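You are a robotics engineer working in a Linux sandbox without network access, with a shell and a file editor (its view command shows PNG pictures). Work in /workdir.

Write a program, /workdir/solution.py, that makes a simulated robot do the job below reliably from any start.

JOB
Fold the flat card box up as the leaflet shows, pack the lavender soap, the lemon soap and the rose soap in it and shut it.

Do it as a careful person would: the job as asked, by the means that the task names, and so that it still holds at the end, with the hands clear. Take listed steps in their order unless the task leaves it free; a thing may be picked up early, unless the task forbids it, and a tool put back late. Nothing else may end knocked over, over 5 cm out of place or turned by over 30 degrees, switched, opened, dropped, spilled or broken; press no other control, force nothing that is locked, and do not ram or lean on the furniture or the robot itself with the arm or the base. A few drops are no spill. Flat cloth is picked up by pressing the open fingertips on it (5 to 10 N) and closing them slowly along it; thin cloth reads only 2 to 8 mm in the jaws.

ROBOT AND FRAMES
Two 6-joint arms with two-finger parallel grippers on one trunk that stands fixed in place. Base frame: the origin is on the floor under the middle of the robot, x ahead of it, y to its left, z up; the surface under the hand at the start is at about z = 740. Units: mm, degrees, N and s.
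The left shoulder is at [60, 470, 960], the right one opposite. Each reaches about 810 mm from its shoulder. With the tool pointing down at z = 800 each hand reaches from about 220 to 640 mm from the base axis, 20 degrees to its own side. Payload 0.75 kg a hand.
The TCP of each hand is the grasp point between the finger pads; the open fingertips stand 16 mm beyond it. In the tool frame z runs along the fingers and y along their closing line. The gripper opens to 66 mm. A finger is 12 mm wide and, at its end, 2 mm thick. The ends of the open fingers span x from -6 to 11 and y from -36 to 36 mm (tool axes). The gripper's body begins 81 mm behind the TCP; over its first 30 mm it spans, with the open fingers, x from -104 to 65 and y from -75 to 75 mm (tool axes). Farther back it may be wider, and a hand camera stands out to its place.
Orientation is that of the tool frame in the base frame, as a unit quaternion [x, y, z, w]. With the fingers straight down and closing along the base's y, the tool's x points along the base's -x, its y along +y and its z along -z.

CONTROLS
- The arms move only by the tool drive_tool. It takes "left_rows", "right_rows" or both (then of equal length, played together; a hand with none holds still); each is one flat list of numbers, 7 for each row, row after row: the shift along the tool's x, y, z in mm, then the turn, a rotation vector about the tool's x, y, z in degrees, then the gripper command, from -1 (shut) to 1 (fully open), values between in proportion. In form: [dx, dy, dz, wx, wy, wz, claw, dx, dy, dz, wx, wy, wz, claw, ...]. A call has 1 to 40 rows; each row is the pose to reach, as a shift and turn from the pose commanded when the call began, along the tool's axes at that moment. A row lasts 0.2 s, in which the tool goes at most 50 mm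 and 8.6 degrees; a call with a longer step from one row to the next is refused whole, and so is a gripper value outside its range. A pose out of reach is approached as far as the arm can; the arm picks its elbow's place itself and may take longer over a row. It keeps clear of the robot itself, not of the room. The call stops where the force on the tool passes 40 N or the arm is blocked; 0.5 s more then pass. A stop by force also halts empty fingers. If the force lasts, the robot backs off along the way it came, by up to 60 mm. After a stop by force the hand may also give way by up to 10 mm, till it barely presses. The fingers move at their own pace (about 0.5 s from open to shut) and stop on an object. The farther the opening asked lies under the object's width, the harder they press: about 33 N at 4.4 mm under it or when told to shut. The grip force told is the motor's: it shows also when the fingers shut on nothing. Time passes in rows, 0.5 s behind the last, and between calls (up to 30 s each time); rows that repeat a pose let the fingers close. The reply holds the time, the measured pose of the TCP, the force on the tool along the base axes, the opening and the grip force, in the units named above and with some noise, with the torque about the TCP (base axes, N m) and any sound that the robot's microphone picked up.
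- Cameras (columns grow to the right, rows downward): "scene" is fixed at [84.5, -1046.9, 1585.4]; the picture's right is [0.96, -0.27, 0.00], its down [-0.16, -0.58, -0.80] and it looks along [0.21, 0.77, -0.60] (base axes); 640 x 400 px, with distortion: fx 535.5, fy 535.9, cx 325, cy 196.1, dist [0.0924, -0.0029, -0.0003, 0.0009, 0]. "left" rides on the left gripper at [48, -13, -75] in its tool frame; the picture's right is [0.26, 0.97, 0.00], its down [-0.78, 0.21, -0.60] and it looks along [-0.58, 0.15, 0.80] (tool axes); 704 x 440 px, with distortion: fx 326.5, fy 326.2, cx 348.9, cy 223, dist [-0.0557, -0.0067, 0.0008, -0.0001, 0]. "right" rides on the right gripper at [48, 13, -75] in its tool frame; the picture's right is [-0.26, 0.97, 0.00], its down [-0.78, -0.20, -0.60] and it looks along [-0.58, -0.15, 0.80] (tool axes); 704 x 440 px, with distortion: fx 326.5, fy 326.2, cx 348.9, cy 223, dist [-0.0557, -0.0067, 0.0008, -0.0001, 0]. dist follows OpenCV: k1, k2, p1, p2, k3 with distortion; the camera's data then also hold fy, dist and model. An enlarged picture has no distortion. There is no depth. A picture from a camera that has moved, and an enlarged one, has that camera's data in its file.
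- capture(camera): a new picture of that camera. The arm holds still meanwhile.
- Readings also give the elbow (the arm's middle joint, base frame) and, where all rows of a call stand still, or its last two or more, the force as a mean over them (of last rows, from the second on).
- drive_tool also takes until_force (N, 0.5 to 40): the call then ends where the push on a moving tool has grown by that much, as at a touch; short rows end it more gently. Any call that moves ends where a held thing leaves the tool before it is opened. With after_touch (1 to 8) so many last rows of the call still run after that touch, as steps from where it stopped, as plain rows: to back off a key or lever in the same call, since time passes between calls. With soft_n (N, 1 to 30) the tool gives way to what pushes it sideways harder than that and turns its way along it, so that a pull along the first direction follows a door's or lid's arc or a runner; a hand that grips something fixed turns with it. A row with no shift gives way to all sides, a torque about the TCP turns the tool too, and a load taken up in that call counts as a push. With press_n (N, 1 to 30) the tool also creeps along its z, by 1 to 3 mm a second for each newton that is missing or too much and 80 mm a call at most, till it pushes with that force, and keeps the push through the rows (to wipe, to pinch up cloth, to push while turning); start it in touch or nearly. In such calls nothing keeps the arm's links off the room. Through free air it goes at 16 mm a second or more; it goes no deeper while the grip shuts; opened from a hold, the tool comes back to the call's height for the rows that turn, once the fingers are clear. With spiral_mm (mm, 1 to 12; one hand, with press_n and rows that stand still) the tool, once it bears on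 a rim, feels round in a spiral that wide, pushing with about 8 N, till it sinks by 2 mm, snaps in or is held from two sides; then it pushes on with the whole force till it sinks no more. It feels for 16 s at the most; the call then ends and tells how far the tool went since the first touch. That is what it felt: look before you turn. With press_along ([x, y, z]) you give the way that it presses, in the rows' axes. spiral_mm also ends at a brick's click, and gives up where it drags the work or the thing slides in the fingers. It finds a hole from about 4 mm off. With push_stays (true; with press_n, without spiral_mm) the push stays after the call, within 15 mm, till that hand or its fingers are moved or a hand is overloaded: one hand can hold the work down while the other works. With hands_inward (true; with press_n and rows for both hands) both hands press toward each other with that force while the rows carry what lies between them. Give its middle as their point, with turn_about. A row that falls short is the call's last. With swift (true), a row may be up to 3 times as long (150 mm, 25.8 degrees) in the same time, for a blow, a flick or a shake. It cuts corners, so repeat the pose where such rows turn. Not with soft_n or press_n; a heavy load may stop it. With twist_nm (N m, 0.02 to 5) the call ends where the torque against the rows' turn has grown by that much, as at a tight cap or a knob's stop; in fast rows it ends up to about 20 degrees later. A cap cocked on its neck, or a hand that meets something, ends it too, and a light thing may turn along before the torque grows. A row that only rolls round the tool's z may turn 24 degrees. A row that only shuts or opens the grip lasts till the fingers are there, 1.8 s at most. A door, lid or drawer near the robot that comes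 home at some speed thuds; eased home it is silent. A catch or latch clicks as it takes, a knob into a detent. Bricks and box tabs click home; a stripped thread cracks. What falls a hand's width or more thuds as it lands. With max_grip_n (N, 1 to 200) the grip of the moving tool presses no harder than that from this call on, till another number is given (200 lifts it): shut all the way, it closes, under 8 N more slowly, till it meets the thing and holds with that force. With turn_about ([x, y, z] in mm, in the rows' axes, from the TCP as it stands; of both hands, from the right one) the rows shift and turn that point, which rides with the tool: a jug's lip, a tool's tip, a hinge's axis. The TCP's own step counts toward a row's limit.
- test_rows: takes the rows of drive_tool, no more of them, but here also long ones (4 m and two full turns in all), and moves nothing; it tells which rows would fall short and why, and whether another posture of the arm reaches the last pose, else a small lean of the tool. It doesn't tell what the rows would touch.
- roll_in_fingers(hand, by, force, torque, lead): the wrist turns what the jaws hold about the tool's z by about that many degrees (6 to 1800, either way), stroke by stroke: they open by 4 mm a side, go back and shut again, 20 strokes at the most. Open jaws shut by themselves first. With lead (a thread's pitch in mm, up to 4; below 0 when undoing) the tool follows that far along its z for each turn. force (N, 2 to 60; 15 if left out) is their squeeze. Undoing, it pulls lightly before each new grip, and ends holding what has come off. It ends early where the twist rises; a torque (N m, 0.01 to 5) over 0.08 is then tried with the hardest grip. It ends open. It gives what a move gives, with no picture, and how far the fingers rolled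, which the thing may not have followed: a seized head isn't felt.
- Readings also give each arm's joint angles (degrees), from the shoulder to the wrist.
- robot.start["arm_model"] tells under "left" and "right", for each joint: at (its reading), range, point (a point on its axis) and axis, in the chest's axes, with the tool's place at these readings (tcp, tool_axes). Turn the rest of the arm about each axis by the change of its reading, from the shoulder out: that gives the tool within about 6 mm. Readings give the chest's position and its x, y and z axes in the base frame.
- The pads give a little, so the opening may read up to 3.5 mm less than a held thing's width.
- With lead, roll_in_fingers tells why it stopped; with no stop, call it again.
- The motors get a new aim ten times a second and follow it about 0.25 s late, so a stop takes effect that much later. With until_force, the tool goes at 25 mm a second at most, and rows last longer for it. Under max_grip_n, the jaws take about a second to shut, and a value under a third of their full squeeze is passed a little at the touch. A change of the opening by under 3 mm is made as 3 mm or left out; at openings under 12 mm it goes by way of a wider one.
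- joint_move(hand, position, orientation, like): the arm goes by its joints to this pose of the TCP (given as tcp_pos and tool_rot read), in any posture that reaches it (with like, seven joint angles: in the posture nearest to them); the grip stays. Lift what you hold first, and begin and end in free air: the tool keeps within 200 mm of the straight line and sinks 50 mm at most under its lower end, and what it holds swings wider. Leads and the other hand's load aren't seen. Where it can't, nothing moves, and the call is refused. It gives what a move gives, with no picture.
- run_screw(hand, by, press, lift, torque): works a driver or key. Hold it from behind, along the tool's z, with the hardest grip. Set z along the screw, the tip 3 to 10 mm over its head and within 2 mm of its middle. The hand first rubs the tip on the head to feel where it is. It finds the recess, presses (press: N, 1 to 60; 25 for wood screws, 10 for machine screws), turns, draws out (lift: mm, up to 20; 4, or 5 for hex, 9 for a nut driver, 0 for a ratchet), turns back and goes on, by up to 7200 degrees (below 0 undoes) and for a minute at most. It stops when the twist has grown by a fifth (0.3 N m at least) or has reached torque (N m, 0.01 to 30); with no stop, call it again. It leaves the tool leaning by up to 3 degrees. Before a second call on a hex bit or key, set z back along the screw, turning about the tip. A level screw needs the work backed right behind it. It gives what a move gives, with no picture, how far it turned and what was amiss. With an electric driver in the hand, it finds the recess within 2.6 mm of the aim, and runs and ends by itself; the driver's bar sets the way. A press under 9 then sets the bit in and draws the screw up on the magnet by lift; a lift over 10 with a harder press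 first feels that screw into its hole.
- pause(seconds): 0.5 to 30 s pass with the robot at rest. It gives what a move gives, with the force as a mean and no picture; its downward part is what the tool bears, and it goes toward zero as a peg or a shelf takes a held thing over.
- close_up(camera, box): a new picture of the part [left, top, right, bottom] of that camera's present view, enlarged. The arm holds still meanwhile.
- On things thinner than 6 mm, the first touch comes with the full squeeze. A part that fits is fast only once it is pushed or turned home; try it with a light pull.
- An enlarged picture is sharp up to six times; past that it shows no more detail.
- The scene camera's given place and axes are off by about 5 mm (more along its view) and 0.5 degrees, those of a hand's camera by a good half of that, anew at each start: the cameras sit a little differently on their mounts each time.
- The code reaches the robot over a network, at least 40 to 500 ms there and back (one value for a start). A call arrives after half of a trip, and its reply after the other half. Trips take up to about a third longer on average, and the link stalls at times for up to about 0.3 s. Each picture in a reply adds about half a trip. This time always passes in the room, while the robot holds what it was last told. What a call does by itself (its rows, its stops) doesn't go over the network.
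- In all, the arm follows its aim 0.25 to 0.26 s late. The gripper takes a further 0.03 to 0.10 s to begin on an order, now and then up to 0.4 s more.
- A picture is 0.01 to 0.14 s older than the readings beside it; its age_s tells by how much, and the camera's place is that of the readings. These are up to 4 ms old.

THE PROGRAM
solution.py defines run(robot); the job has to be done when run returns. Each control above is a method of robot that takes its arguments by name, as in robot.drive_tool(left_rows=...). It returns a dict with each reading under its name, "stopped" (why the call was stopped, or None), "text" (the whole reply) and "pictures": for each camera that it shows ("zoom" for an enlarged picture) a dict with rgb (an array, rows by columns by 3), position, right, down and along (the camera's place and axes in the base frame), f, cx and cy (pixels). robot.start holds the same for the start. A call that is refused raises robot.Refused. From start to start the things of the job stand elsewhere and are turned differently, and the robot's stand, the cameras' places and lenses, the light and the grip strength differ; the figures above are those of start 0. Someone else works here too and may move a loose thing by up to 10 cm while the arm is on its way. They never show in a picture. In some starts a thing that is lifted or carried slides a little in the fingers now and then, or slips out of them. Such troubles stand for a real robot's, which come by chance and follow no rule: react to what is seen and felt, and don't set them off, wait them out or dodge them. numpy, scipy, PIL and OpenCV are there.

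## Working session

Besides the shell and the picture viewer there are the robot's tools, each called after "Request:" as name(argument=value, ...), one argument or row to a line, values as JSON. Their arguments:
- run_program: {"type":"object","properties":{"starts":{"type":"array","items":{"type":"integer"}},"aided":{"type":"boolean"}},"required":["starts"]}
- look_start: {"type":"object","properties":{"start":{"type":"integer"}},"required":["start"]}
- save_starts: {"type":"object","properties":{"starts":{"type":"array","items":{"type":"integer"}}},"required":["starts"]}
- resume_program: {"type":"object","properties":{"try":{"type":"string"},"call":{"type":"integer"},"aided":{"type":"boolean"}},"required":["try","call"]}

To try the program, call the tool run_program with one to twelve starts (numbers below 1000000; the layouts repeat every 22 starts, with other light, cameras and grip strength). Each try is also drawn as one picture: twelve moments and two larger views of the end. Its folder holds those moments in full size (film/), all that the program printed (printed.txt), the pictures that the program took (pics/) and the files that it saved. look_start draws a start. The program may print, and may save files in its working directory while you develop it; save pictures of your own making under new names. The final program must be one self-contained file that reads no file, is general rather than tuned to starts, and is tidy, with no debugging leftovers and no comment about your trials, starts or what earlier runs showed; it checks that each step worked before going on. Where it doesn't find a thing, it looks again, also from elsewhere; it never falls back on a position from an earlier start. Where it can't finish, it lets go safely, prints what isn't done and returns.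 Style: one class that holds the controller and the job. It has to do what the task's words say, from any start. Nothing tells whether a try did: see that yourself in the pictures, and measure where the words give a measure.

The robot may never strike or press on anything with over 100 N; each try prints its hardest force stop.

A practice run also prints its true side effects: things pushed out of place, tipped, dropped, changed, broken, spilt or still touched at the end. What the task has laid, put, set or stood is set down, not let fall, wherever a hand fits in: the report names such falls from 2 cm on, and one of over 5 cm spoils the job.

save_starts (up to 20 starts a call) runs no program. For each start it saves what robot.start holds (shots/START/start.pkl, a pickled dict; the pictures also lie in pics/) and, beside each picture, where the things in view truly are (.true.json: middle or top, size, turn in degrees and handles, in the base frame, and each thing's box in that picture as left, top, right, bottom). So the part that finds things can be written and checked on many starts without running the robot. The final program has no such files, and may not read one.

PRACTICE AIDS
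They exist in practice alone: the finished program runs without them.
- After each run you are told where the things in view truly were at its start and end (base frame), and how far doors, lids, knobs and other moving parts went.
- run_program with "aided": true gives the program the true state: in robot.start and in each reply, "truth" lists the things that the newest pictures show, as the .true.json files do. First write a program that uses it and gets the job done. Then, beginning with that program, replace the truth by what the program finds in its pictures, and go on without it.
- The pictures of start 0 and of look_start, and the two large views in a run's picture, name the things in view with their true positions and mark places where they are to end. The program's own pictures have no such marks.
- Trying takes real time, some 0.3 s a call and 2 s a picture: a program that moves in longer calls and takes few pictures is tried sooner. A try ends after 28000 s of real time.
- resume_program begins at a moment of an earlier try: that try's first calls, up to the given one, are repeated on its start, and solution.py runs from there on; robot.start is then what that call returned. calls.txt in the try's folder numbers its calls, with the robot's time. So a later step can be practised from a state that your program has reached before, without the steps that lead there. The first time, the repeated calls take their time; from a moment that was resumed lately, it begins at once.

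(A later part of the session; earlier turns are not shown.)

```bash
cd /workdir && cat src/8_shut.py src/9_job.py
```

```text
    # ------------------------------------------------------------------ shutting the lid

    def tuck_path(self, hand, box, drop=0.):
        """The best path, with its margin, on which a fingertip pushes the hanging flap in behind the front wall."""
        corners = (135, 105), (104, 80 - drop), (75, 77 - drop), (78, 58), (112, 68), (135, 105)
        paths = np.array([[tip_at([along, y, z], HINGE['front wall'] @ rx(sway) @ pointing(180, lean, flip))
                           for y, z in corners] for lean, sway, along, flip in product(
                               (45, 52, 36), (0, 20, -20, 35, -35), (0, 30, -30), (90, -90))])
        panels = self.panel_frames(box, **{'back wall': 90, 'lid': 77, 'flap': 108})
        margins = self.postures(hand, box @ paths, 0, np.zeros(3), panels, 10)[2].min(1).clip(max=6)
        return margins.max(), paths[margins.argmax()]

    def lid_plan(self, box, step):
        plan = self.best_plan(box, step)
        if not plan.hand:
            return plan
        return plan._replace(margin=min(plan.margin, 2 * self.tuck_path(OTHER[plan.hand], box)[0]))

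    def tuck_flap(self, hand, box, raised, lowered, drop):
        """Pushes the flap in while the other hand lowers the lid; goes deeper as long as the flap lands on the wall."""
        other, forward = OTHER[hand], box[:3, 1]
        raised, lowered = (Way(self.box @ key.pose, 0, box[:3, :3] @ key.force + forward) for key in (raised, lowered))
        for depth in (0, 4, 8):
            path = box @ shift(0, -depth, 0) @ self.tuck_path(hand, box, drop)[1]
            push = -(2 + depth / 4) * forward
            self.travel(hand, Way(path[0], 0))
            self.move({hand: [Way(path[1], 0)]})
            self.move({hand: [Way(path[2], 0, push)]}, speed=20)
            self.move({hand: [Way(path[3], 0, push)], other: [lowered]}, speed=15)
            lag = (self.tool(other) - lowered.pose)[2, 3]
            self.move({hand: [Way(pose, 0) for pose in path[4:]]})
            if lag < 6:
                return
            self.move({other: [raised]}, speed=20)
            drop = max(drop, 10)
        raise Trouble('the flap does not go in behind the front wall')

    def swing_lid(self):
        """Swings the lid over with one hand, tucks the flap in with the other, and presses the lid home."""
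        plan = self.arrange(self.lid_plan, Step(self.lid_options(), LID, LID[:2]))
        held_at, drop = self.box, np.clip(3 * (self.angles['back wall'] + self.angles['lid'] - 163), 0, 17)
        self.perform(plan._replace(keys=plan.keys[:-7]))
        self.tuck_flap(OTHER[plan.hand], held_at, *plan.keys[-8:-6], drop)
        self.follow(plan.hand, plan.keys[-6:])
        self.park(OTHER[plan.hand])
        return plan.hand

    # ------------------------------------------------------------------ the job

    def fold(self, *steps):
        """Makes one of these folds, whichever suits the box's place; returns the hand that made it."""
        plan = self.arrange(self.any_plan, steps)
        self.perform(plan)
        return plan.hand

    def expect(self, least, *hinges):
        slope = sum(self.angles[name] for name in hinges)
        if slope < least:
            raise Trouble(f'the {hinges[-1]} has come to only {slope:.0f} degrees')

    def raise_side(self, name):
        """Bends a side far over, so that it springs back to upright; the floor turns its ears outward."""
        ears = [ear for ear in EARS if PANELS[ear].parent == name]
        if self.angles[name] < 86:
            push = 14 + 2 * min(self.again, 2)
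            hand = self.fold(Step(self.wall_options(name, 156, 90, push, 5.5), [name, *ears], [name]))
            self.angles.update(dict.fromkeys(ears, -28.))
            self.look(hand, name)
        self.angles.update(dict.fromkeys(ears, np.clip(3.7 * (84 - self.angles[name]), -37, 0)))
        self.angles[name] = min(self.angles[name], 92.)
        self.expect(84, name)

    def turn_in_ear(self):
        self.fold(*(Step(self.twist_options(name, {name: 153}, {name: 90}, (33, 7.3), (90, 78, 102), FLAT_SPOTS),
                         [name, PANELS[name].parent], [name]) for name in EARS if name not in self.folded))
        self.folded.add(self.doubtful[-1])

    def raise_front(self):
        hand = self.fold(Step(self.wall_options('front wall', 112, 57, 10 + 1.5 * min(self.again, 2), 3.5), FRONT, FRONT[:1]))
        self.angles.update({'front wall': 42., 'wall top': 2., 'inner wall': 0.})
        self.look(hand, 'front wall')
        self.expect(34, 'front wall')
        self.clicks = 0

    def roll_front(self):
        """Rolls the front wall over, and wipes it down till both its tabs have been heard to click."""
        if self.angles['inner wall'] >= 45 and self.angles['front wall'] < 78:
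            self.angles.update({'wall top': 54., 'inner wall': 64.})
        plan = self.arrange(self.best_plan, Step(self.roll_options(), FRONT + EARS[:2], FRONT[:1]))
        self.perform(plan._replace(keys=plan.keys[:-1]))
        for _ in range(2):
            if self.clicks < 2:
                self.follow(plan.hand, plan.keys[-10:-1])
        self.follow(plan.hand, plan.keys[-1:])
        if self.clicks < 2:
            raise Trouble('the tabs of the inner wall have not clicked home')

    def raise_back(self):
        hand = self.fold(Step(self.wall_options('back wall', 103, 52, 8, 1.3, 8), LID, LID[:1]))
        self.angles.update({'back wall': 36., 'lid': 5., 'flap': 1.})
        self.look(hand, 'back wall')
        self.expect(24, 'back wall')

    def fold_wing(self):
        hand = self.fold(*(Step(self.twist_options(name, {name: 160}, {name: 90}, (27, 58), (48, 55, 62)),
                                [name, 'flap', 'lid'], ['back wall', name]) for name in WINGS if name not in self.folded))
        self.look(hand, 'back wall')
        self.folded.add(self.doubtful[-1])

    def fold_flap(self):
        """Folds the flap only so far that it stays springy: its friction is what keeps the lid shut."""
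        wall = self.angles['back wall']
        options = self.twist_options('flap', {'flap': 134, 'back wall': wall - 12, 'lid': 0},
                                     {'flap': 76, 'back wall': wall - 6, 'lid': 4}, (22, 0), (0, 20, -20, 35, -35))
        self.look(self.fold(Step(options, LID, ['back wall', 'flap'])), 'back wall')

    def pack_soaps(self):
        """Packs the soaps in their order; one that gives trouble waits till the others are out of its way."""
        waiting = [name for name in self.order if name not in self.packed]
        self.let_go()
        for name in waiting:
            if name not in self.soaps:
                self.seek_soap(name)
        for name in waiting:
            self.order.append(self.order.pop(self.order.index(name)))
            self.pack(name)

    def shut(self):
        self.look(self.swing_lid(), 'lid')
        self.expect(175, 'back wall', 'lid')

    def back_off(self, hand):
        """Takes a free hand that is close to something a little way back or up, whichever the arm can do."""
        pose, gap = self.tool(hand), max(self.gap[hand], 30)
        here = self.ik(hand, pose)
        if min(self.clearance(hand, here, gap, self.panel_frames()), self.apart(hand, here, gap)) < 20:
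            ways = np.array([pose @ shift(0, 0, -45), shift(0, 0, 45) @ pose,
                             shift(*45 * unit(unit(SHOULDER[hand] - pose[:3, 3]) + UP)) @ pose])
            q, _, margin = self.postures(hand, ways, gap, np.zeros(3), tips=0)
            margin = np.fmin(margin, self.apart(hand, q, gap)).clip(max=5)
            self.move({hand: [Way(pose, gap), Way(ways[margin.argmax()], gap)]})

    def withdraw(self):
        """Takes the hands off the work, the one that holds the card last, puts a held soap back, and parks them."""
        waiting = sorted(HANDS, key=lambda hand: hand in self.holding)
        for hand in 2 * waiting:
            with suppress(Trouble):
                if hand in waiting:
                    (self.let_go if hand in self.holding else self.back_off)(hand)
                    waiting.remove(hand)
        if self.load:
            self.set_down(*self.load)
        self.park(*HANDS)

    def attempt(self, step, tries=6):
        """Does a step, and after trouble begins it anew from a fresh look; tells whether it worked."""
        self.doubtful = ()
        for self.again in range(tries):
            try:
                if self.again:
                    self.withdraw()
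                if self.again and self.room is not None:
                    crease = self.crease(self.doubtful[-1]) if self.doubtful else np.eye(4)
                    self.look(self.nearest_hand((self.box @ crease)[:3, 3]), *self.doubtful)
                step()
                return True
            except (Trouble, self.robot.Refused) as trouble:
                print(f'Trouble: {trouble}')
        return False

    def steps(self):
        return [('find the blank', self.get_bearings),
                *(('raise a side', partial(self.raise_side, name)) for name in SIDES),
                *[('turn in an ear', self.turn_in_ear)] * len(EARS),
                ('raise the front wall', self.raise_front),
                ('roll the inner wall over and click it home', self.roll_front),
                ('raise the back wall', self.raise_back),
                *[('fold a wing of the lid', self.fold_wing)] * len(WINGS),
                ('fold the flap', self.fold_flap),
                ('pack the soaps', self.pack_soaps),
                ('shut the lid', self.shut)]

    def do_job(self):
        steps = self.steps()
        while steps and self.attempt(steps[0][1]):
            steps.pop(0)
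        with suppress(Trouble, self.robot.Refused):
            self.withdraw()
        print('Not done: ' + '; '.join(step[0] for step in steps) if steps else 'The box is folded, packed and shut.')


def run(robot):
    BoxPacker(robot).do_job()
```

```bash
cd /workdir && cat src/4_plan.py
```

```text
    # ------------------------------------------------------------------ choosing how to do a step

    def postures(self, hand, poses, gaps, forces, panels=None, tips=6):
        """For poses in the base frame: the true joint angles, those to command, and the margin that they leave."""
        q = self.ik(hand, poses)
        margin = self.ease(q)
        commanded, good = q.copy(), margin > 0
        gaps, forces = np.broadcast_to(gaps, margin.shape), np.broadcast_to(forces, margin.shape + (3,))
        commanded[good] += self.yielding(hand, q[good], forces[good])
        margin[good] = np.min([margin[good], self.ease(commanded[good]) + 15, self.off_robot(hand, commanded[good]),
                               self.clearance(hand, q[good], gaps[good], panels, tips)], axis=0)
        return q, commanded - self.offset[hand], margin

    def card_room(self, box, **angles):
        """How far the card keeps from the robot's plate and the things on the table, and its floor from the edge."""
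        points = self.rim(self.panel_frames(box, **angles))
        above = np.maximum(points[:, 2] - PLATE_TOP, PLATE_BOTTOM - points[:, 2] + box[2, 3] - TABLE + 4)
        plate = np.maximum(points[:, 0] - PLATE_FRONT, 4 * above)
        beside = np.where(points[:, 2] < box[2, 3] + 40, self.lookup(self.room, points), self.lookup(self.tall, points))
        borne = self.lookup(self.top, points) + 70 * (RIM_PANEL > 0)
        return min(plate.min(), beside.min() + 4, borne.min())

    def presses(self, hand, box, spots, count, tilt=50):
        """Random poses within reach, the steepest first, in which shut fingers press on spots of the box's floor."""
        uniform, tries = self.random.uniform, 8 * count
        points = apply(box, [(x, y, CARD) for x, y in spots])[self.random.integers(len(spots), size=tries)]
        outward = heading(points - SHOULDER[hand])
        sway = uniform(-1, 1, tries) * uniform(60, 180, tries)
        poses = tip_at(points, pointing(outward + sway, uniform(0, tilt, tries), sway + uniform(-180, 180, tries)))
        poses = poses[self.ease(self.ik(hand, poses)) > 8][:count]
        return poses[poses[:, 2, 2].argsort()]

    @staticmethod
    def bracing(force, pinch, tip=0.):
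        """The force with which one hand holds the card against the other's."""
        return np.multiply(force, [-1, -1, 0]) * (.9 if tip else .6) - (0 if tip else 18 if pinch else 22) * UP

    def holds(self, hand, box, spots, keys, moving):
        """Poses in which a hand may hold the card down during keys: poses, margins, true and commanded spheres."""
        poses = self.presses(hand, box, spots, 400) if spots else box @ self.wall_grips(FRONT)
        if box is self.box and hand in self.holding and self.pinching[hand] != bool(spots) and (not spots or min(
                np.linalg.norm(apply(inv(box) @ self.holding[hand], TIP)[:2] - spots, axis=1)) < 22):
            poses = np.concatenate([[self.holding[hand]], poses])
        force = box[:3, :3] @ self.bracing(max((key.force for key in keys), key=np.linalg.norm), not spots)
        q, commanded, margin = self.postures(hand, poses, 0 if spots else 36, force, self.panel_frames(box),
                                             10 if spots else 14)
        for key in keys[::3]:
            panels = {name: frame for name, frame in self.panel_frames(box, **key.angles).items() if name in moving}
            good = margin > 0
            margin[good] = np.minimum(margin[good], self.clearance(hand, q[good], 0, panels, 10))
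        good = margin > 0
        return (inv(box) @ poses[good], margin[good], self.spheres(hand, q[good], 0)[0],
                self.spheres(hand, commanded[good], OPEN)[0])

    def key_margins(self, hand, box, poses, gaps, forces, panels):
        """The margins that keys leave; low fingertips need the bare table under them, and a hard push a bent elbow."""
        tips = apply(box @ poses, TIP)
        ground = np.minimum(self.lookup(self.room, tips) - gaps / 2 - 8, self.lookup(self.top, tips) + 5)
        q, commanded, margins = self.postures(hand, box @ poses, gaps, forces @ box[:3, :3].T, panels)
        loaded = (commanded + self.offset[hand] - q)[..., 1] < -.55
        margins = np.minimum(margins, np.where(loaded, np.maximum((q[..., 2] - 22) / 4.5, 4.1), np.inf))
        return q, commanded, np.minimum(margins, np.maximum(ground, tips[..., 2] - box[2, 3] - BOARD)).min(1)

    def best_plan(self, box, step, enough=10.):
        """The first way of doing a step that leaves enough margin, or else the widest."""
        best, options = Plan(), step.options
        card = min(self.card_room(box, **key.angles) for key in options[0][0][::2])
        still = {name: frame for name, frame in self.panel_frames(box).items() if name not in step.moving}
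        poses, gaps, forces = (np.array([[key[i] for key in keys] for keys, _ in options]) for i in range(3))
        for hand in sorted(HANDS, key=lambda hand: hand in self.holding) if card > 0 else ():
            q = self.ik(hand, box @ poses)
            reached = np.flatnonzero((self.ease(q).min(1) > best.margin) & (abs(np.diff(q, axis=1)).max((1, 2)) < 120))
            for some in (slice(3, None, 9), slice(None)):
                q, commanded, margins = self.key_margins(hand, box, poses[reached, some], gaps[reached, some],
                                                         forces[reached, some], still)
                reached, q, commanded, margins = (a[margins > best.margin] for a in (reached, q, commanded, margins))
            margins, known = np.minimum(margins, min(card, enough)), {}
            for i in np.argsort(-margins, kind='stable')[:40]:
                keys, spots = options[reached[i]]
                held = [key for key in keys if key.held]
                if margins[i] <= best.margin:
                    break
                if not held:
                    best = Plan(margins[i], hand, keys, hinges=step.hinges)
                    break
                if str(spots) not in known:
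                    known[str(spots)] = self.holds(OTHER[hand], box, spots, held, step.moving)
                holds, room, true, pressed = known[str(spots)]
                own, forced = self.spheres(hand, q[i], gaps[reached[i]])[0], self.spheres(hand, commanded[i], OPEN)[0]
                live = np.arange(len(holds))
                room = np.minimum(room, margins[i])
                for k in sorted(range(len(held)), key=lambda k: (len(held) - k - 1) % 5):
                    room[live] = np.min([room[live], self.between(true[live], own[k]) - 6,
                                         self.between(pressed[live], forced[k], links_only=True)], axis=0)
                    live = live[room[live] > best.margin]
                if len(live):
                    pick = live[room[live].argmax()]
                    best = Plan(room[pick], hand, keys, holds[pick], not spots, step.hinges)
            if best.margin >= enough:
                break
        return best

    def any_plan(self, box, steps):
        """A plan for the first of some steps that leaves enough margin, or else for the widest."""
        best = Plan()
        for step in steps:
            if best.margin < 10:
                best = max(best, self.best_plan(box, step), key=lambda plan: plan.margin)
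        return best

    # ------------------------------------------------------------------ working on the card

    def press(self, hand, pose, force=22.):
        """Sets shut fingers down in a pose given in the box's frame, and presses."""
        pose = self.box @ pose
        self.travel(hand, Way(shift(0, 0, 25) @ pose, 0))
        self.move({hand: [Way(shift(0, 0, 3) @ pose, 0)]})
        self.move({hand: [Way(pose, 0, -2 * UP), Way(pose, 0, -force * UP)]}, speed=15)
        self.holding[hand], self.pinching[hand] = pose, False

    def pinch(self, hand, pose):
        """Takes an upright wall from above, in a pose given in the box's frame."""
        pose = self.box @ pose
        self.travel(hand, Way(shift(0, 0, 50) @ pose, 36))
        self.move({hand: [Way(pose, 36), Way(pose, 0), Way(pose, 0)]}, max_grip_n=200)
        self.holding[hand], self.pinching[hand] = pose, True
        self.check_grip(hand, (SINGLE[0], DOUBLE[1]))

    def check_grip(self, hand, wanted):
        if not wanted[0] < self.reply[hand + '_opening'] < wanted[1]:
            raise Trouble(f'the {hand} hand does not hold the card as it should')

    def let_go(self, *hands):
        """Takes hands that hold the card off it."""
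        for hand in hands or HANDS:
            if self.holding.pop(hand, None) is not None:
                self.watched = False
                pose, (gap, rise) = self.tool(hand), (30, 50) if self.pinching[hand] else (0, 25)
                self.move({hand: [Way(pose, 0), Way(pose, gap), Way(shift(0, 0, rise) @ pose, gap)]})

    def touch_floor(self, hand):
        """The joints' readings with the fingertips resting on the box's floor."""
        poses = self.presses(hand, self.box, [(30, 0), (30, 50), (-30, 50)], 400, tilt=35)
        margin = self.postures(hand, poses, 0, np.zeros(3), tips=10)[2] - 200 * poses[:, 2, 2]
        self.press(hand, inv(self.box) @ poses[margin.argmax()], force=6)
        joints = self.joints[hand]
        self.let_go()
        self.park(hand)
        return joints

    def spare_arm(self, hand, way, before):
        """Fits a waypoint to an outstretched arm.

        Its friction reads as a force, so it may push less; and its shoulder cannot rise under load,
        so the tool tilts a little and the elbow lifts instead."""
        tip, q = apply(way.pose, TIP), self.ik(hand, way.pose)
        pivot, shares = shift(*tip) @ rz(heading(tip - SHOULDER[hand])), np.linspace(.5, 1, 21)
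        readings = np.outer(shares, way.force) + min(21, 1000 / q[2]) * pivot[:3, 0] - 5 * UP
        way = way._replace(force=way.force * shares[np.linalg.norm(readings, axis=1) < 31].max(initial=.5))
        if not self.yielding(hand, q, way.force)[1] < -.4:
            return way
        tilts = np.linspace(-4, 4, 161)
        poses = pivot @ ry(tilts) @ inv(pivot) @ way.pose
        q = self.ik(hand, poses)
        rise = np.maximum(self.ik(hand, before)[1] - q[:, 1], 0)
        return way._replace(pose=poses[(abs(tilts) + np.where(self.ease(q) > 0, 20 * rise, 999)).argmin()])

    def follow(self, hand, keys, limit=8.):
        """Takes a hand through keys while the other braces the card; returns the lag at each tracked key."""
        other, turn, extra, lags, pending, braces = OTHER[hand], self.box[:3, :3], 0., [], [], []
        self.watched = False
        for key, following in zip(keys, keys[1:] + [None]):
            if not key.speed:
                self.read(self.robot.pause(seconds=5))
                continue
            if not key.held and other in self.holding:
                self.let_go(other)
                self.park(other)
            track = np.zeros(3) if key.track is None else turn @ key.track
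            pending.append(self.spare_arm(hand, Way(self.box @ key.pose, key.gap, turn @ key.force + extra * track),
                                          pending[-1].pose if pending else self.fk(hand, self.wanted(hand))))
            if other in self.holding:
                pivot = self.box @ shift(0, np.sign(key.tip) * PANELS['front wall'].hinge[1], 0)
                braces.append(Way(pivot @ rx(-key.tip) @ inv(pivot) @ self.holding[other], 0,
                                  self.bracing(pending[-1].force, self.pinching[other], key.tip)))
            if (key.track is None and not key.grip and following
                    and (following.speed, following.squeeze) == (key.speed, key.squeeze)):
                continue
            self.move({hand: pending, other: braces} if braces else {hand: pending}, key.speed, max_grip_n=key.squeeze)
            if key.grip:
                self.check_grip(hand, key.grip)
            self.angles.update(key.angles)
            if key.track is not None:
                q, tip = self.wanted(hand), apply(pending[-1].pose, TIP)
                give = (apply(self.fk(hand, q + self.yielding(hand, q, track)), TIP) - tip) @ track
                lags.append((tip - apply(self.tool(hand), TIP)) @ track)
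                extra = np.clip(extra + .8 * lags[-1] / give, -limit / 4, limit)
            self.note(hand, key, extra)
            pending, braces = [], []
        return lags

    def note(self, hand, key, extra):
        pass

    def perform(self, plan):
        """Lets one hand hold the card, makes sure of its place, and takes the other through the plan's keys."""
        other, planned, self.doubtful = OTHER[plan.hand], self.box, plan.hinges
        self.let_go(plan.hand)
        if plan.hold is None:
            self.let_go(other)
            self.park(other)
        elif other not in self.holding or abs(self.holding[other] - self.box @ plan.hold).max() > .01:
            self.let_go(other)
            if min(self.apart(other, np.array([self.wanted(other), self.ik(other, self.box @ plan.hold)]), OPEN)) < 60:
                self.park(*HANDS if self.tool(other)[2, 3] > self.tool(plan.hand)[2, 3] else [plan.hand])
            (self.pinch if plan.pinch else self.press)(other, plan.hold)
        if not self.watched:
            self.look(plan.hand)
        if np.linalg.norm(to_vector(inv(planned) @ self.box) * [1, 1, 1, 2, 2, 2]) > 14:
            raise Trouble('the box has left its place')
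        self.travel(plan.hand, Way(self.box @ plan.keys[0].pose, plan.keys[0].gap))
        return self.follow(plan.hand, plan.keys)

    def view_from(self, hand, points, judge=None, **limits):
        """Takes a free hand to where its camera sees points well, and takes a picture."""
        q, share = self.viewpoints(hand, points, **limits)
        if not len(q):
            raise Trouble('there is no place to look from')
        merit = share - np.linalg.norm((q - self.wanted(hand)) * [2, 2, 1.5, 1, 1, 1], axis=1) / 1200
        if judge:
            merit += judge((self.fk(hand, q) @ self.mount[hand])[:, :3, 3])
        self.travel(hand, Way(self.fk(hand, q[merit.argmax()]), OPEN))
        return self.capture(hand)

    def guess_angles(self, view, hinges):
        """The angles of some hinges at which the box covers the most card and the least table in a view."""
        evidence = view.card[::2, ::2].astype(int) - view.table[::2, ::2]

        def merit(angles):
            covered = np.zeros(evidence.shape, np.uint8)
            for name, frame in self.panel_frames(**angles).items():
                corners = self.project(view.lens, view.pose, apply(frame, LOCAL[name]))
                cv2.fillPoly(covered, [np.round(corners * 8).astype(np.int32)], 1, shift=4)
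            return evidence[covered > 0].sum() - sum(abs(angles[name] - self.angles[name]) for name in hinges) / 4

        ranges = [range(-40 * (name in EARS), 105, 4 * len(hinges)) for name in hinges]
        return max((dict(zip(hinges, angles)) for angles in product(*ranges)), key=merit)

    def locate(self, view, hinges=(), least=50):
        """Corrects the box's pose and some hinges' angles from a view, if so many samples agree; returns how many do."""
        leeway, expected = [15, 15, .3, .1, .1, 4], {name: self.angles[name] for name in hinges}
        fits = [self.fit_card([view], self.box, leeway, guess, (10, 6, 4, 3))
                for guess in [expected] + [self.guess_angles(view, hinges)] * bool(hinges)]
        likely = max(fits, key=lambda fit: fit[2])[1]
        self.angles.update(likely)
        found = self.find_card([view], heading(self.box[:3, 0]) + np.arange(-30, 31, 3))[0]
        fits += [self.fit_card([view], box, leeway, likely) for box in (self.box, found)]
        box, angles, agreeing = max(fits, key=lambda fit: fit[2])
        self.note_fit(fits)
        if agreeing >= least:
            self.box = shift(*box[:2, 3], self.box[2, 3]) @ rz(heading(box[:3, 0]))
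        self.angles.update(angles if agreeing >= least else expected)
        return agreeing

    def note_fit(self, fits):
        pass

    def look(self, hand, *hinges):
        """Looks at the card with a free hand, and measures its place and the angles of some hinges."""
        def telling(eyes):
            """A wall is best seen from within and the shut lid from behind: then the edge stands against the table."""
            merit = -sum(np.exp(-np.linalg.norm(eyes - view.pose[:3, 3], axis=1) / 80) for view in views) / 2
            if not hinges:
                return merit
            local = apply(inv(self.panel_frames()[hinges[-1]]), eyes) - [LENGTH[hinges[-1]], 0, 0]
            best = -140 if hinges[-1] == 'lid' and self.angles['lid'] > 70 else 28
            return merit - np.maximum(abs(heading(local[:, ::2]) - best) - 14, 0) / 40

        views, most = [], 0
        for enough in (90, 70, 50, 50):
            points = self.outer_rim()
            if hinges:
                own = np.isin(RIM_PANEL, [NAMES.index(name) for name in CHAINS.get(hinges[0], hinges)])
                points = np.vstack([points[::2], *(self.rim(self.panel_frames(**{hinges[0]: angle}))[own][::5]
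                                                   for angle in (0, self.angles[hinges[0]]))])
            views.append(self.view_from(hand, points, telling))
            most = max(most, self.locate(views[-1], hinges, max(most, 50)))
            if most >= enough:
                self.looker, self.watched = hand, OTHER[hand] in self.holding
                return
            if most < 50 and OTHER[hand] not in self.holding:
                self.park(hand)
                box, score = self.find_card([self.capture('scene')], heading(self.box[:3, 0]) + np.arange(-60, 61, 4))
                self.box = box if score > .25 else self.box
        raise Trouble('the box is not to be seen')
```

```bash
cd /workdir && cat src/3_vis.py devrun.py
```

```text
    # ------------------------------------------------------------------ seeing

    @staticmethod
    def camera_pose(picture):
        pose = shift(*picture['position'])
        pose[:3, :3] = np.transpose([picture['right'], picture['down'], picture['along']])
        return pose

    @staticmethod
    def lens(picture):
        return np.array([[picture['f'], 0, picture['cx']], [0, picture.get('fy', picture['f']), picture['cy']],
                         [0, 0, 1]])

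    def develop(self, picture, pose):
        """Straightens a picture and tells the green table from the tan card, whatever the colour cast."""
        lens = self.lens(picture)
        rgb = cv2.undistort(np.ascontiguousarray(picture['rgb']), lens, np.array(picture.get('dist', np.zeros(5))))
        rgb = cv2.GaussianBlur(rgb.astype(np.float32), (0, 0), .7)
        red, green, blue = np.moveaxis(rgb, -1, 0)
        warmth, yellowness = (red - green) / (red + green + 1), (green - blue) / (green + blue + 1)
        plain = (yellowness > .045) & (yellowness < .3) & (green > .5 * np.percentile(green, 85))
        warmth -= np.percentile(warmth[plain], 8) if plain.any() else 0
        return View(rgb, lens, pose, warmth, plain & (warmth < .03), plain & (warmth > .04) & (warmth < .22))

    def capture(self, camera):
        picture = self.robot.capture(camera=camera)['pictures'][camera]
        if camera not in HANDS:
            return self.develop(picture, self.camera_pose(picture) @ self.squint)
        self.joints[camera] = self.ik(camera, self.camera_pose(picture) @ inv(self.mount0[camera]))
        return self.develop(picture, self.tool(camera) @ self.mount[camera])

    @staticmethod
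    def project(lens, pose, points):
        local = apply(inv(pose), points)
        return local[..., :2] / np.maximum(local[..., 2:], 10) * lens.diagonal()[:2] + lens[:2, 2]

    @staticmethod
    def sample(image, pixels):
        return map_coordinates(image.astype(np.float32), [pixels[..., 1], pixels[..., 0]], order=1)

    def from_above(self, view, image):
        """An image of a view, laid on the map of the table."""
        points = MAP.reshape(-1, 3) + (self.box[2, 3] - TABLE) * UP
        return self.sample(image, self.project(view.lens, view.pose, points)).reshape(MAP.shape[:2])

    def footprint(self, box, eye=1e6 * UP):
        """The squares of the map that the card hides from an eye."""
        covered = np.zeros(MAP.shape[:2], np.uint8)
        for name, frame in self.panel_frames(box).items():
            rays = apply(frame, LOCAL[name]) - eye
            corners = eye + rays * (box[2, 3] - eye[2]) / np.minimum(rays[:, 2:], -30)
            cv2.fillPoly(covered, [np.round((corners - MAP[0, 0])[:, 1::-1] / CELL * 16).astype(np.int32)], 1, shift=4)
        return covered > 0

    def find_card(self, views, headings):
        """The pose in which the card's outline best parts card from table in these views, and how well."""
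        seen = sum(self.from_above(v, v.card) - self.from_above(v, v.table) for v in views).clip(-1, 1)
        middle, half, found = np.array(MAP.shape[:2]) // 2, 85, []
        eye = views[0].pose[:3, 3] - self.box[:3, 3] + MAP[tuple(middle)]
        for turn in headings:
            depth = distance_map(~self.footprint(shift(*MAP[tuple(middle)]) @ rz(turn), eye))
            depth = depth[middle[0] - half:middle[0] + half + 1, middle[1] - half:middle[1] + half + 1]
            pattern = np.where(abs(depth) < 35, np.sign(depth), .1 * (depth > 0))
            score = cv2.filter2D(seen, -1, pattern, borderType=cv2.BORDER_CONSTANT) / abs(pattern).sum()
            best = np.unravel_index(score.argmax(), score.shape)
            found.append((score[best], turn, *MAP[best][:2]))
        score, turn, x, y = max(found)
        return shift(x, y, self.box[2, 3]) @ rz(turn), score

    def rim(self, frames, points=RIM_POINT, chosen=slice(None)):
        """Points given in the frames of the rim's panels, in the base frame."""
        return apply(np.array(list(frames.values()))[RIM_PANEL[chosen]], points[:, None])[:, 0]

    def silhouette(self, view, frames):
        """The rim's samples on the card's silhouette: numbers, points, pixels and outward normals."""
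        def pixels(points):
            return self.project(view.lens, view.pose, self.rim(frames, points))

        middle, face = pixels(RIM_POINT), np.array([0, 0, CARD / 2])
        normals = unit((pixels(RIM_POINT + RIM_ALONG) - middle)[:, ::-1] * [1, -1])
        normals *= np.sign(((pixels(RIM_POINT + RIM_OUT) - middle) * normals).sum(1))[:, None]
        points = RIM_POINT + face * np.sign(((pixels(RIM_POINT + face) - middle) * normals).sum(1))[:, None]
        covered = np.zeros(view.warmth.shape, np.uint8)
        for name, frame in frames.items():
            corners = self.project(view.lens, view.pose, apply(frame, np.vstack([LOCAL[name] + face,
                                                                                 LOCAL[name] - face])))
            cv2.fillConvexPoly(covered, cv2.convexHull(np.round(corners).astype(np.int32)), 1)
        places = pixels(points)
        free = sum(self.sample(covered, places + step * normals) for step in (3, 6)) == 0
        chosen = np.flatnonzero(free & (places > 0).all(1) & (places < covered.shape[::-1]).all(1))
        return chosen, points[chosen], places[chosen], normals[chosen]

    def borders(self, view, frames, reach):
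        """Pairs the silhouette's samples with borders of card and table within reach."""
        chosen, points, places, normals = self.silhouette(view, frames)
        steps = np.arange(-reach - 4, reach + 4.1, .5)
        lines = places[:, None] + normals[:, None] * steps[:, None]
        warmth = self.sample(view.warmth, lines)
        drop = (warmth[:, 6:-10] - warmth[:, 10:-6]) * (
            self.sample(view.card, lines[:, :-16]) * self.sample(view.table, lines[:, 16:]) > .5)
        best, row = drop[:, 1:-1].argmax(1) + 1, np.arange(len(drop))
        before, peak, after = (drop[row, best + k] for k in (-1, 0, 1))
        offsets = steps[best + 8] + np.clip((before - after) / (4 * (before - 2 * peak + after) - 1e-9), -.25, .25)
        good = peak > .015
        return chosen[good], points[good], (places + normals * offsets[:, None])[good], normals[good]

    def fit_card(self, views, box, leeway, hinges=(), reaches=(24, 14, 8, 4, 3)):
        """Fits the box's pose and the hinges whose angles are given to its silhouette in views.

        leeway says how far the pose may stray in each of its six ways.
        Returns the pose, the angles and the number of samples that agree."""
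        guess = np.r_[np.zeros(6), [hinges[name] for name in hinges]]
        spread, x, errors = np.r_[leeway, np.full(len(hinges), 15)], guess, np.zeros(0)

        def frames(x):
            return self.panel_frames(box @ to_pose(x[:6]), **dict(zip(hinges, x[6:])))

        def residuals(x):
            placed = frames(x)
            return np.concatenate([((self.project(v.lens, v.pose, self.rim(placed, points, chosen)) - pixels)
                                    * normals).sum(1) for v, (chosen, points, pixels, normals) in zip(views, pairs)])

        for reach in reaches:
            pairs = [self.borders(view, frames(x), reach) for view in views]
            soft = max(reach / 6, .5)
            x = least_squares(lambda x: np.r_[np.arcsinh(residuals(x) / soft) * 2, (x - guess) / spread * 3], x,
                              loss='cauchy' if reach < 20 else 'linear', f_scale=3, x_scale=spread, max_nfev=12).x
            errors = residuals(x)
        return box @ to_pose(x[:6]), dict(zip(hinges, x[6:])), (abs(errors) < 1.2).sum() * (abs(x - guess)[6:] < 25).all()

    def viewpoints(self, hand, points, near=210, far=330, count=2000):
        """Free postures in which a hand's camera faces points, and the share of them that each sees."""
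        middle, uniform, other = points.mean(0), self.random.uniform, OTHER[hand]
        poses = pointing(heading(middle - SHOULDER[hand]) + uniform(-75, 75, count), uniform(0, 55, count),
                         uniform(-170, 170, count))
        cameras = poses @ self.mount[hand]
        gaze = unit(cameras[:, :3, 2] - uniform(0, .3, (count, 1)) * cameras[:, :3, 1])
        poses[:, :3, 3] = (middle + uniform(-30, 30, (count, 3)) - gaze * uniform(near, far, (count, 1))
                           - cameras[:, :3, 3])
        q = self.ik(hand, poses)
        q = q[(self.ease(q) > 8) & (gaze[:, 2] < -.65)]
        q = q[np.minimum(self.clearance(hand, q, OPEN, self.panel_frames()), self.apart(hand, q, OPEN)) > 35]
        cameras, (lens, size) = self.fk(hand, q) @ self.mount[hand], self.optics[hand]
        pixels = self.project(lens, cameras, points)
        seen = ((pixels > 10) & (pixels < np.subtract(size, 10))).all(-1)
        eyes = cameras[:, None, :3, 3]
        rays = points - eyes
        seen &= (eyes + rays * (PLATE_TOP - eyes[..., 2:]) / rays[..., 2:])[..., 0] > PLATE_FRONT
        seen &= points[:, 0] > PLATE_FRONT
        seen &= (pixels[..., 1] < .62 * size[1]) | (abs(pixels[..., 0] / size[0] - .5) < .1)
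        own, radii = self.spheres(hand, q, OPEN)
        for centres, sizes in ((own[:, :len(FINGERS)], radii[:len(FINGERS)] + 3),
                               self.spheres(other, self.wanted(other), self.gap[other])):
            along = np.maximum(unit(rays) @ np.swapaxes(centres - eyes, -1, -2), 0)
            seen &= (((centres - eyes) ** 2).sum(-1)[:, None] - along ** 2 > sizes ** 2).all(-1)
        return q, seen.mean(1)

    def outer_rim(self):
        """Some points of the card's silhouette as seen from straight above."""
        frames = self.panel_frames()
        points = self.rim(frames)
        return points[self.lookup(distance_map(~self.footprint(self.box)), points) < 6][::5]

    def survey(self, hand, count=7):
        """Pictures of the flat blank from postures that differ much: the joints' readings, views and fits."""
        q, share = self.viewpoints(hand, self.outer_rim())
        q = q[share > .7 * share.max(initial=0)]
        if len(q) < count:
            raise Trouble('the blank cannot be seen well enough')
        chosen = [q[q[:, 5].argmin()]]
        while len(chosen) < count:
            chosen.append(q[np.linalg.norm((q[:, None] - chosen) * [2, 1.5, 1, 1, 1, .6], axis=-1).min(1).argmax()])
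        found = []
        for posture in sorted(chosen, key=lambda posture: posture[5]):
            self.travel(hand, Way(self.fk(hand, posture), OPEN))
            view = self.capture(hand)
            box, _ = self.find_card([view], heading(self.box[:3, 0]) + np.arange(-12, 13, 3))
            box, _, agreeing = self.fit_card([view], box, [100, 100, 50, 20, 20, 30], reaches=(36, 24, 14, 8, 4, 3, 3))
            if agreeing > 80:
                found.append((hand, self.joints[hand], view, inv(view.pose) @ box))
        if len(found) < 4:
            raise Trouble('the blank is not where it seemed to be')
        self.park(hand)
        return found

    def calibrate(self, sightings, touches=()):
        """Finds the joints' offsets, the cameras' mounts and the blank's pose that explain what was seen and felt.

        Returns how badly each sighting fits."""
        ahead, start = shift(0, 0, 150), self.box

        def unpack(x):
            self.box = start @ shift(*x[:3]) @ rz(x[3])
            for hand, (offset, mount) in zip(HANDS, x[4:].reshape(2, 2, 6)):
                self.offset[hand], self.mount[hand] = offset, self.mount0[hand] @ to_pose(mount)

        def residuals(x):
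            unpack(x)
            errors = [to_vector(inv(self.fk(h, q + self.offset[h]) @ self.mount[h] @ ahead) @ self.box
                                @ inv(sighted) @ ahead) * [2, 2, 2, 8, 8, 8] for h, q, _, sighted in sightings]
            heights = [apply(self.fk(h, q + self.offset[h]), TIP)[2] - self.box[2, 3] - CARD for h, q in touches]
            return np.r_[np.ravel(errors), np.multiply(heights, 5), x[4:] / np.tile([1, 1, 1, 2, 2, 2, 3, 3, 4, .4, .4, .4], 2),
                         (self.box[2, 3] - TABLE) / 3]

        fit = least_squares(residuals, np.zeros(28), loss='soft_l1', f_scale=2)
        unpack(fit.x)
        return abs(fit.fun[:6 * len(sightings)]).reshape(-1, 6).max(1)

    def map_table(self, scenes, sightings):
        """Aims the scene camera by the blank, and maps the table's top, what lies on it, and the tall white leaflet."""
        sighted, _ = self.find_card(scenes, [heading(self.box[:3, 0])])
        seen, true = unit(apply(inv(scenes[0].pose), [sighted[:3, 3], self.box[:3, 3]]))
        self.squint = to_pose(np.r_[0, 0, 0, np.degrees(np.cross(seen, true))])
        views = ([view._replace(pose=view.pose @ self.squint) for view in scenes]
                 + [view._replace(pose=self.fk(h, q + self.offset[h]) @ self.mount[h]) for h, q, view, _ in sightings])
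        free, white = self.footprint(self.box), np.zeros(MAP.shape[:2], bool)
        for view in views:
            low, high = view.rgb.min(-1), view.rgb.max(-1)
            free |= self.from_above(view, view.table) > .9
            white |= self.from_above(view, ~view.table & ~view.card & (low > .75 * high)
                                     & (low > .6 * np.percentile(high, 85))) > .5
        free = ~solid(~free)
        top = cv2.fillConvexPoly(np.zeros(free.shape, np.uint8),
                                 cv2.convexHull(np.argwhere(free)[:, ::-1].astype(np.int32)), 1) > 0
        self.top, self.room = distance_map(~top), distance_map(solid(top & ~free) & (MAP[..., 0] > PLATE_FRONT + 15))
        white = distance_map(distance_map(white & ~free) < 30) < -30
        broad = distance_map(distance_map(white) < -65) < 100
        self.tall = distance_map(broad & ~free & (MAP[..., 0] > PLATE_FRONT + 100) & (distance_map(top) < 120))
        ahead, behind = self.lookup(self.tall, apply(self.box, [0, -85, 0]) + np.multiply.outer([100, -100], np.eye(2, 3)))
        self.lean = .47 * np.r_[unit(behind - ahead), 0]
        self.soaps = {**self.find_soaps(views[0]), **self.find_soaps(views[1])}

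    def get_bearings(self):
        """Finds the blank, learns the true places of hands and cameras from it, and maps the table."""
        self.squint = np.eye(4)
        scenes = [self.capture('scene')]
        for hand in HANDS:
            self.settle(hand, self.ik(hand, self.park_pose(hand)))
        scenes.append(self.capture('scene'))
        self.box, score = self.find_card(scenes, range(0, 360, 4))
        if score < .3:
            self.box, score = self.find_card(scenes + [self.capture(hand) for hand in HANDS], range(0, 360, 4))
        self.tall = distance_map((distance_map(self.footprint(self.box)) > 90) & (MAP[..., 0] > PLATE_FRONT + 100))
        sightings = self.survey('right') + self.survey('left')
        errors = self.calibrate(sightings)
        if np.median(errors) > 4 or (errors > 15).sum() > 2 or errors[-2:].min() > 15:
            raise Trouble('the cameras do not agree on where the blank lies')
        sightings = [sighting for sighting, error in zip(sightings, errors) if error <= 15]
        self.map_table(scenes, sightings)
        self.calibrate(sightings, [(hand, self.touch_floor(hand)) for hand in HANDS])
        self.map_table(scenes, sightings)
"""Whole job with reports and a checkpoint after each step."""
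import os
os.environ['OMP_NUM_THREADS']=os.environ['OPENBLAS_NUM_THREADS']='1'
from devj import *
cv2.setNumThreads(1)
SH={'side+':'s+','side-':'s-','front ear+':'fe+','front ear-':'fe-','back ear+':'be+','back ear-':'be-','front wall':'fw','wall top':'wt','inner wall':'iw','back wall':'bw','lid':'lid','wing+':'w+','wing-':'w-','flap':'flap'}
class Run(Dev):
    done=0; tries=3; until=99
    def report(s,tag=''):
        import sys
        so=sys.stdout; sys.stdout=open('/dev/null','w'); t=s.zoom((0,20,30),620); sys.stdout=so
        b=t.get('',{}); 
        if b: print(' T%s'%tag,b.get('centre'),round((b.get('yaw',0)+360)%360-180,1),'tilt',b.get('tilt'),' '.join('%s %.0f'%(SH[k],s.true[v]) for k,v in TRUE.items() if abs(s.true.get(v,0))>.9))
        print(' M%s'%tag,s.pose(),' '.join('%s %.0f'%(SH[k],v) for k,v in s.angles.items() if abs(v)>.9),'t',s.reply['time_s'],'call',s.n())
        if s.done>=13: print('  soaps',{k.split()[0]:(v['centre'],v['yaw'],v.get('tilt')) for k,v in t.items() if k.endswith('soap')})
    def perform(s,p):
        print(' ',[SH[h] for h in p.hinges],'m %.0f'%p.margin,p.hand,*(() if p.hold is None else ('hold',apply(p.hold,TIP).round(),'tilt %.0f'%np.degrees(np.arccos(-p.hold[2,2])))),'k',apply(p.keys[:4][-1].pose,TIP).round(),'q',s.ik(p.hand,s.box@p.keys[len(p.keys)//2].pose).round(),'call',s.n())
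        try: return Dev.perform(s,p)
        finally: print()
    def note_fit(s,fits): print('   fit',[int(f[2]) for f in fits],{SH[k]:round(v) for k,v in max(fits,key=lambda f:f[2])[1].items()},to_vector(inv(s.box)@max(fits,key=lambda f:f[2])[0])[[0,1,5]])
    def calibrate(s,a,t=()):
        e=Dev.calibrate(s,a,t); print('  cal',e); return e
    def withdraw(s):
        s.report('!'); Dev.withdraw(s)
    def see_soap(s,v,name):
        r=Dev.see_soap(s,v,name); print('   see',name,np.r_[s.soaps[name][:3,3],heading(s.soaps[name][:3,0])] if r else None); return r
    def set_down(s,h,p): print('   set down',h,apply(inv(s.box)@p,TIP),'tilt %.0f'%np.degrees(np.arccos(-p[2,2])),'gap',s.reply[h+'_opening']); Dev.set_down(s,h,p)
    def resync(s):
        BoxPacker.read(s,s.robot.start if 'left_tcp_pos' in s.robot.start else s.robot.pause(seconds=.5))
        for h in HANDS: s.aim[h]=s.joints[h]; s.unsure.add(h); s.gap[h]=s.reply[h+'_opening']; s.commanded[h]=s.fk(h,s.joints[h]+.7*s.sag(s.joints[h])); s.force[h]=np.zeros(3)
        s.holding={}; s.watched=False
    def do_job(s):
        t0=time.time()
        for name,step in s.steps()[s.done:s.until]:
            print('>>',s.done,name,'real %.0f cpu %.0f'%(time.time()-t0,time.process_time()),flush=True)
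            if not s.attempt(step,s.tries): print('FAILED',name); break
            s.report(); 
            if s.done==0: s.savemap(); print('  soaps',{k:np.r_[v[:2,3],heading(v[:3,0])] for k,v in s.soaps.items()},s.offset)
            s.done+=1; so=s.check(str(s.done))
        else: print('DONE')
        with suppress(Trouble): s.withdraw()
def go(robot,ck=None,job=None,**k):
    import sys
    robot=Rec(robot); t0=time.time(); real=sys.stdout
    if not ck: sys.stdout=open('log.txt','w',buffering=1)
    if ck: j=Run.restore(robot,ck)
    else: j=Run(robot); j.scene0={k:v for k,v in robot.start['pictures']['scene'].items() if k!='rgb'}
    j.__dict__.pop('tries',None); j.__dict__.pop('until',None); j.__dict__.update(k)
    try: (job or Run.do_job)(j)
    except Exception: print(traceback.format_exc()[-900:])
    finally:
        robot.save(); print('end t',j.reply['time_s'],'real',round(time.time()-t0)); sys.stdout=real
        if not ck:
            step=''
            for l in open('log.txt'):
                if l.startswith('>>'): step=l.split()[1]
                if l.startswith(('Trouble','FAILED','DONE')) or 'Error' in l: print(step,l[:70].strip())
```

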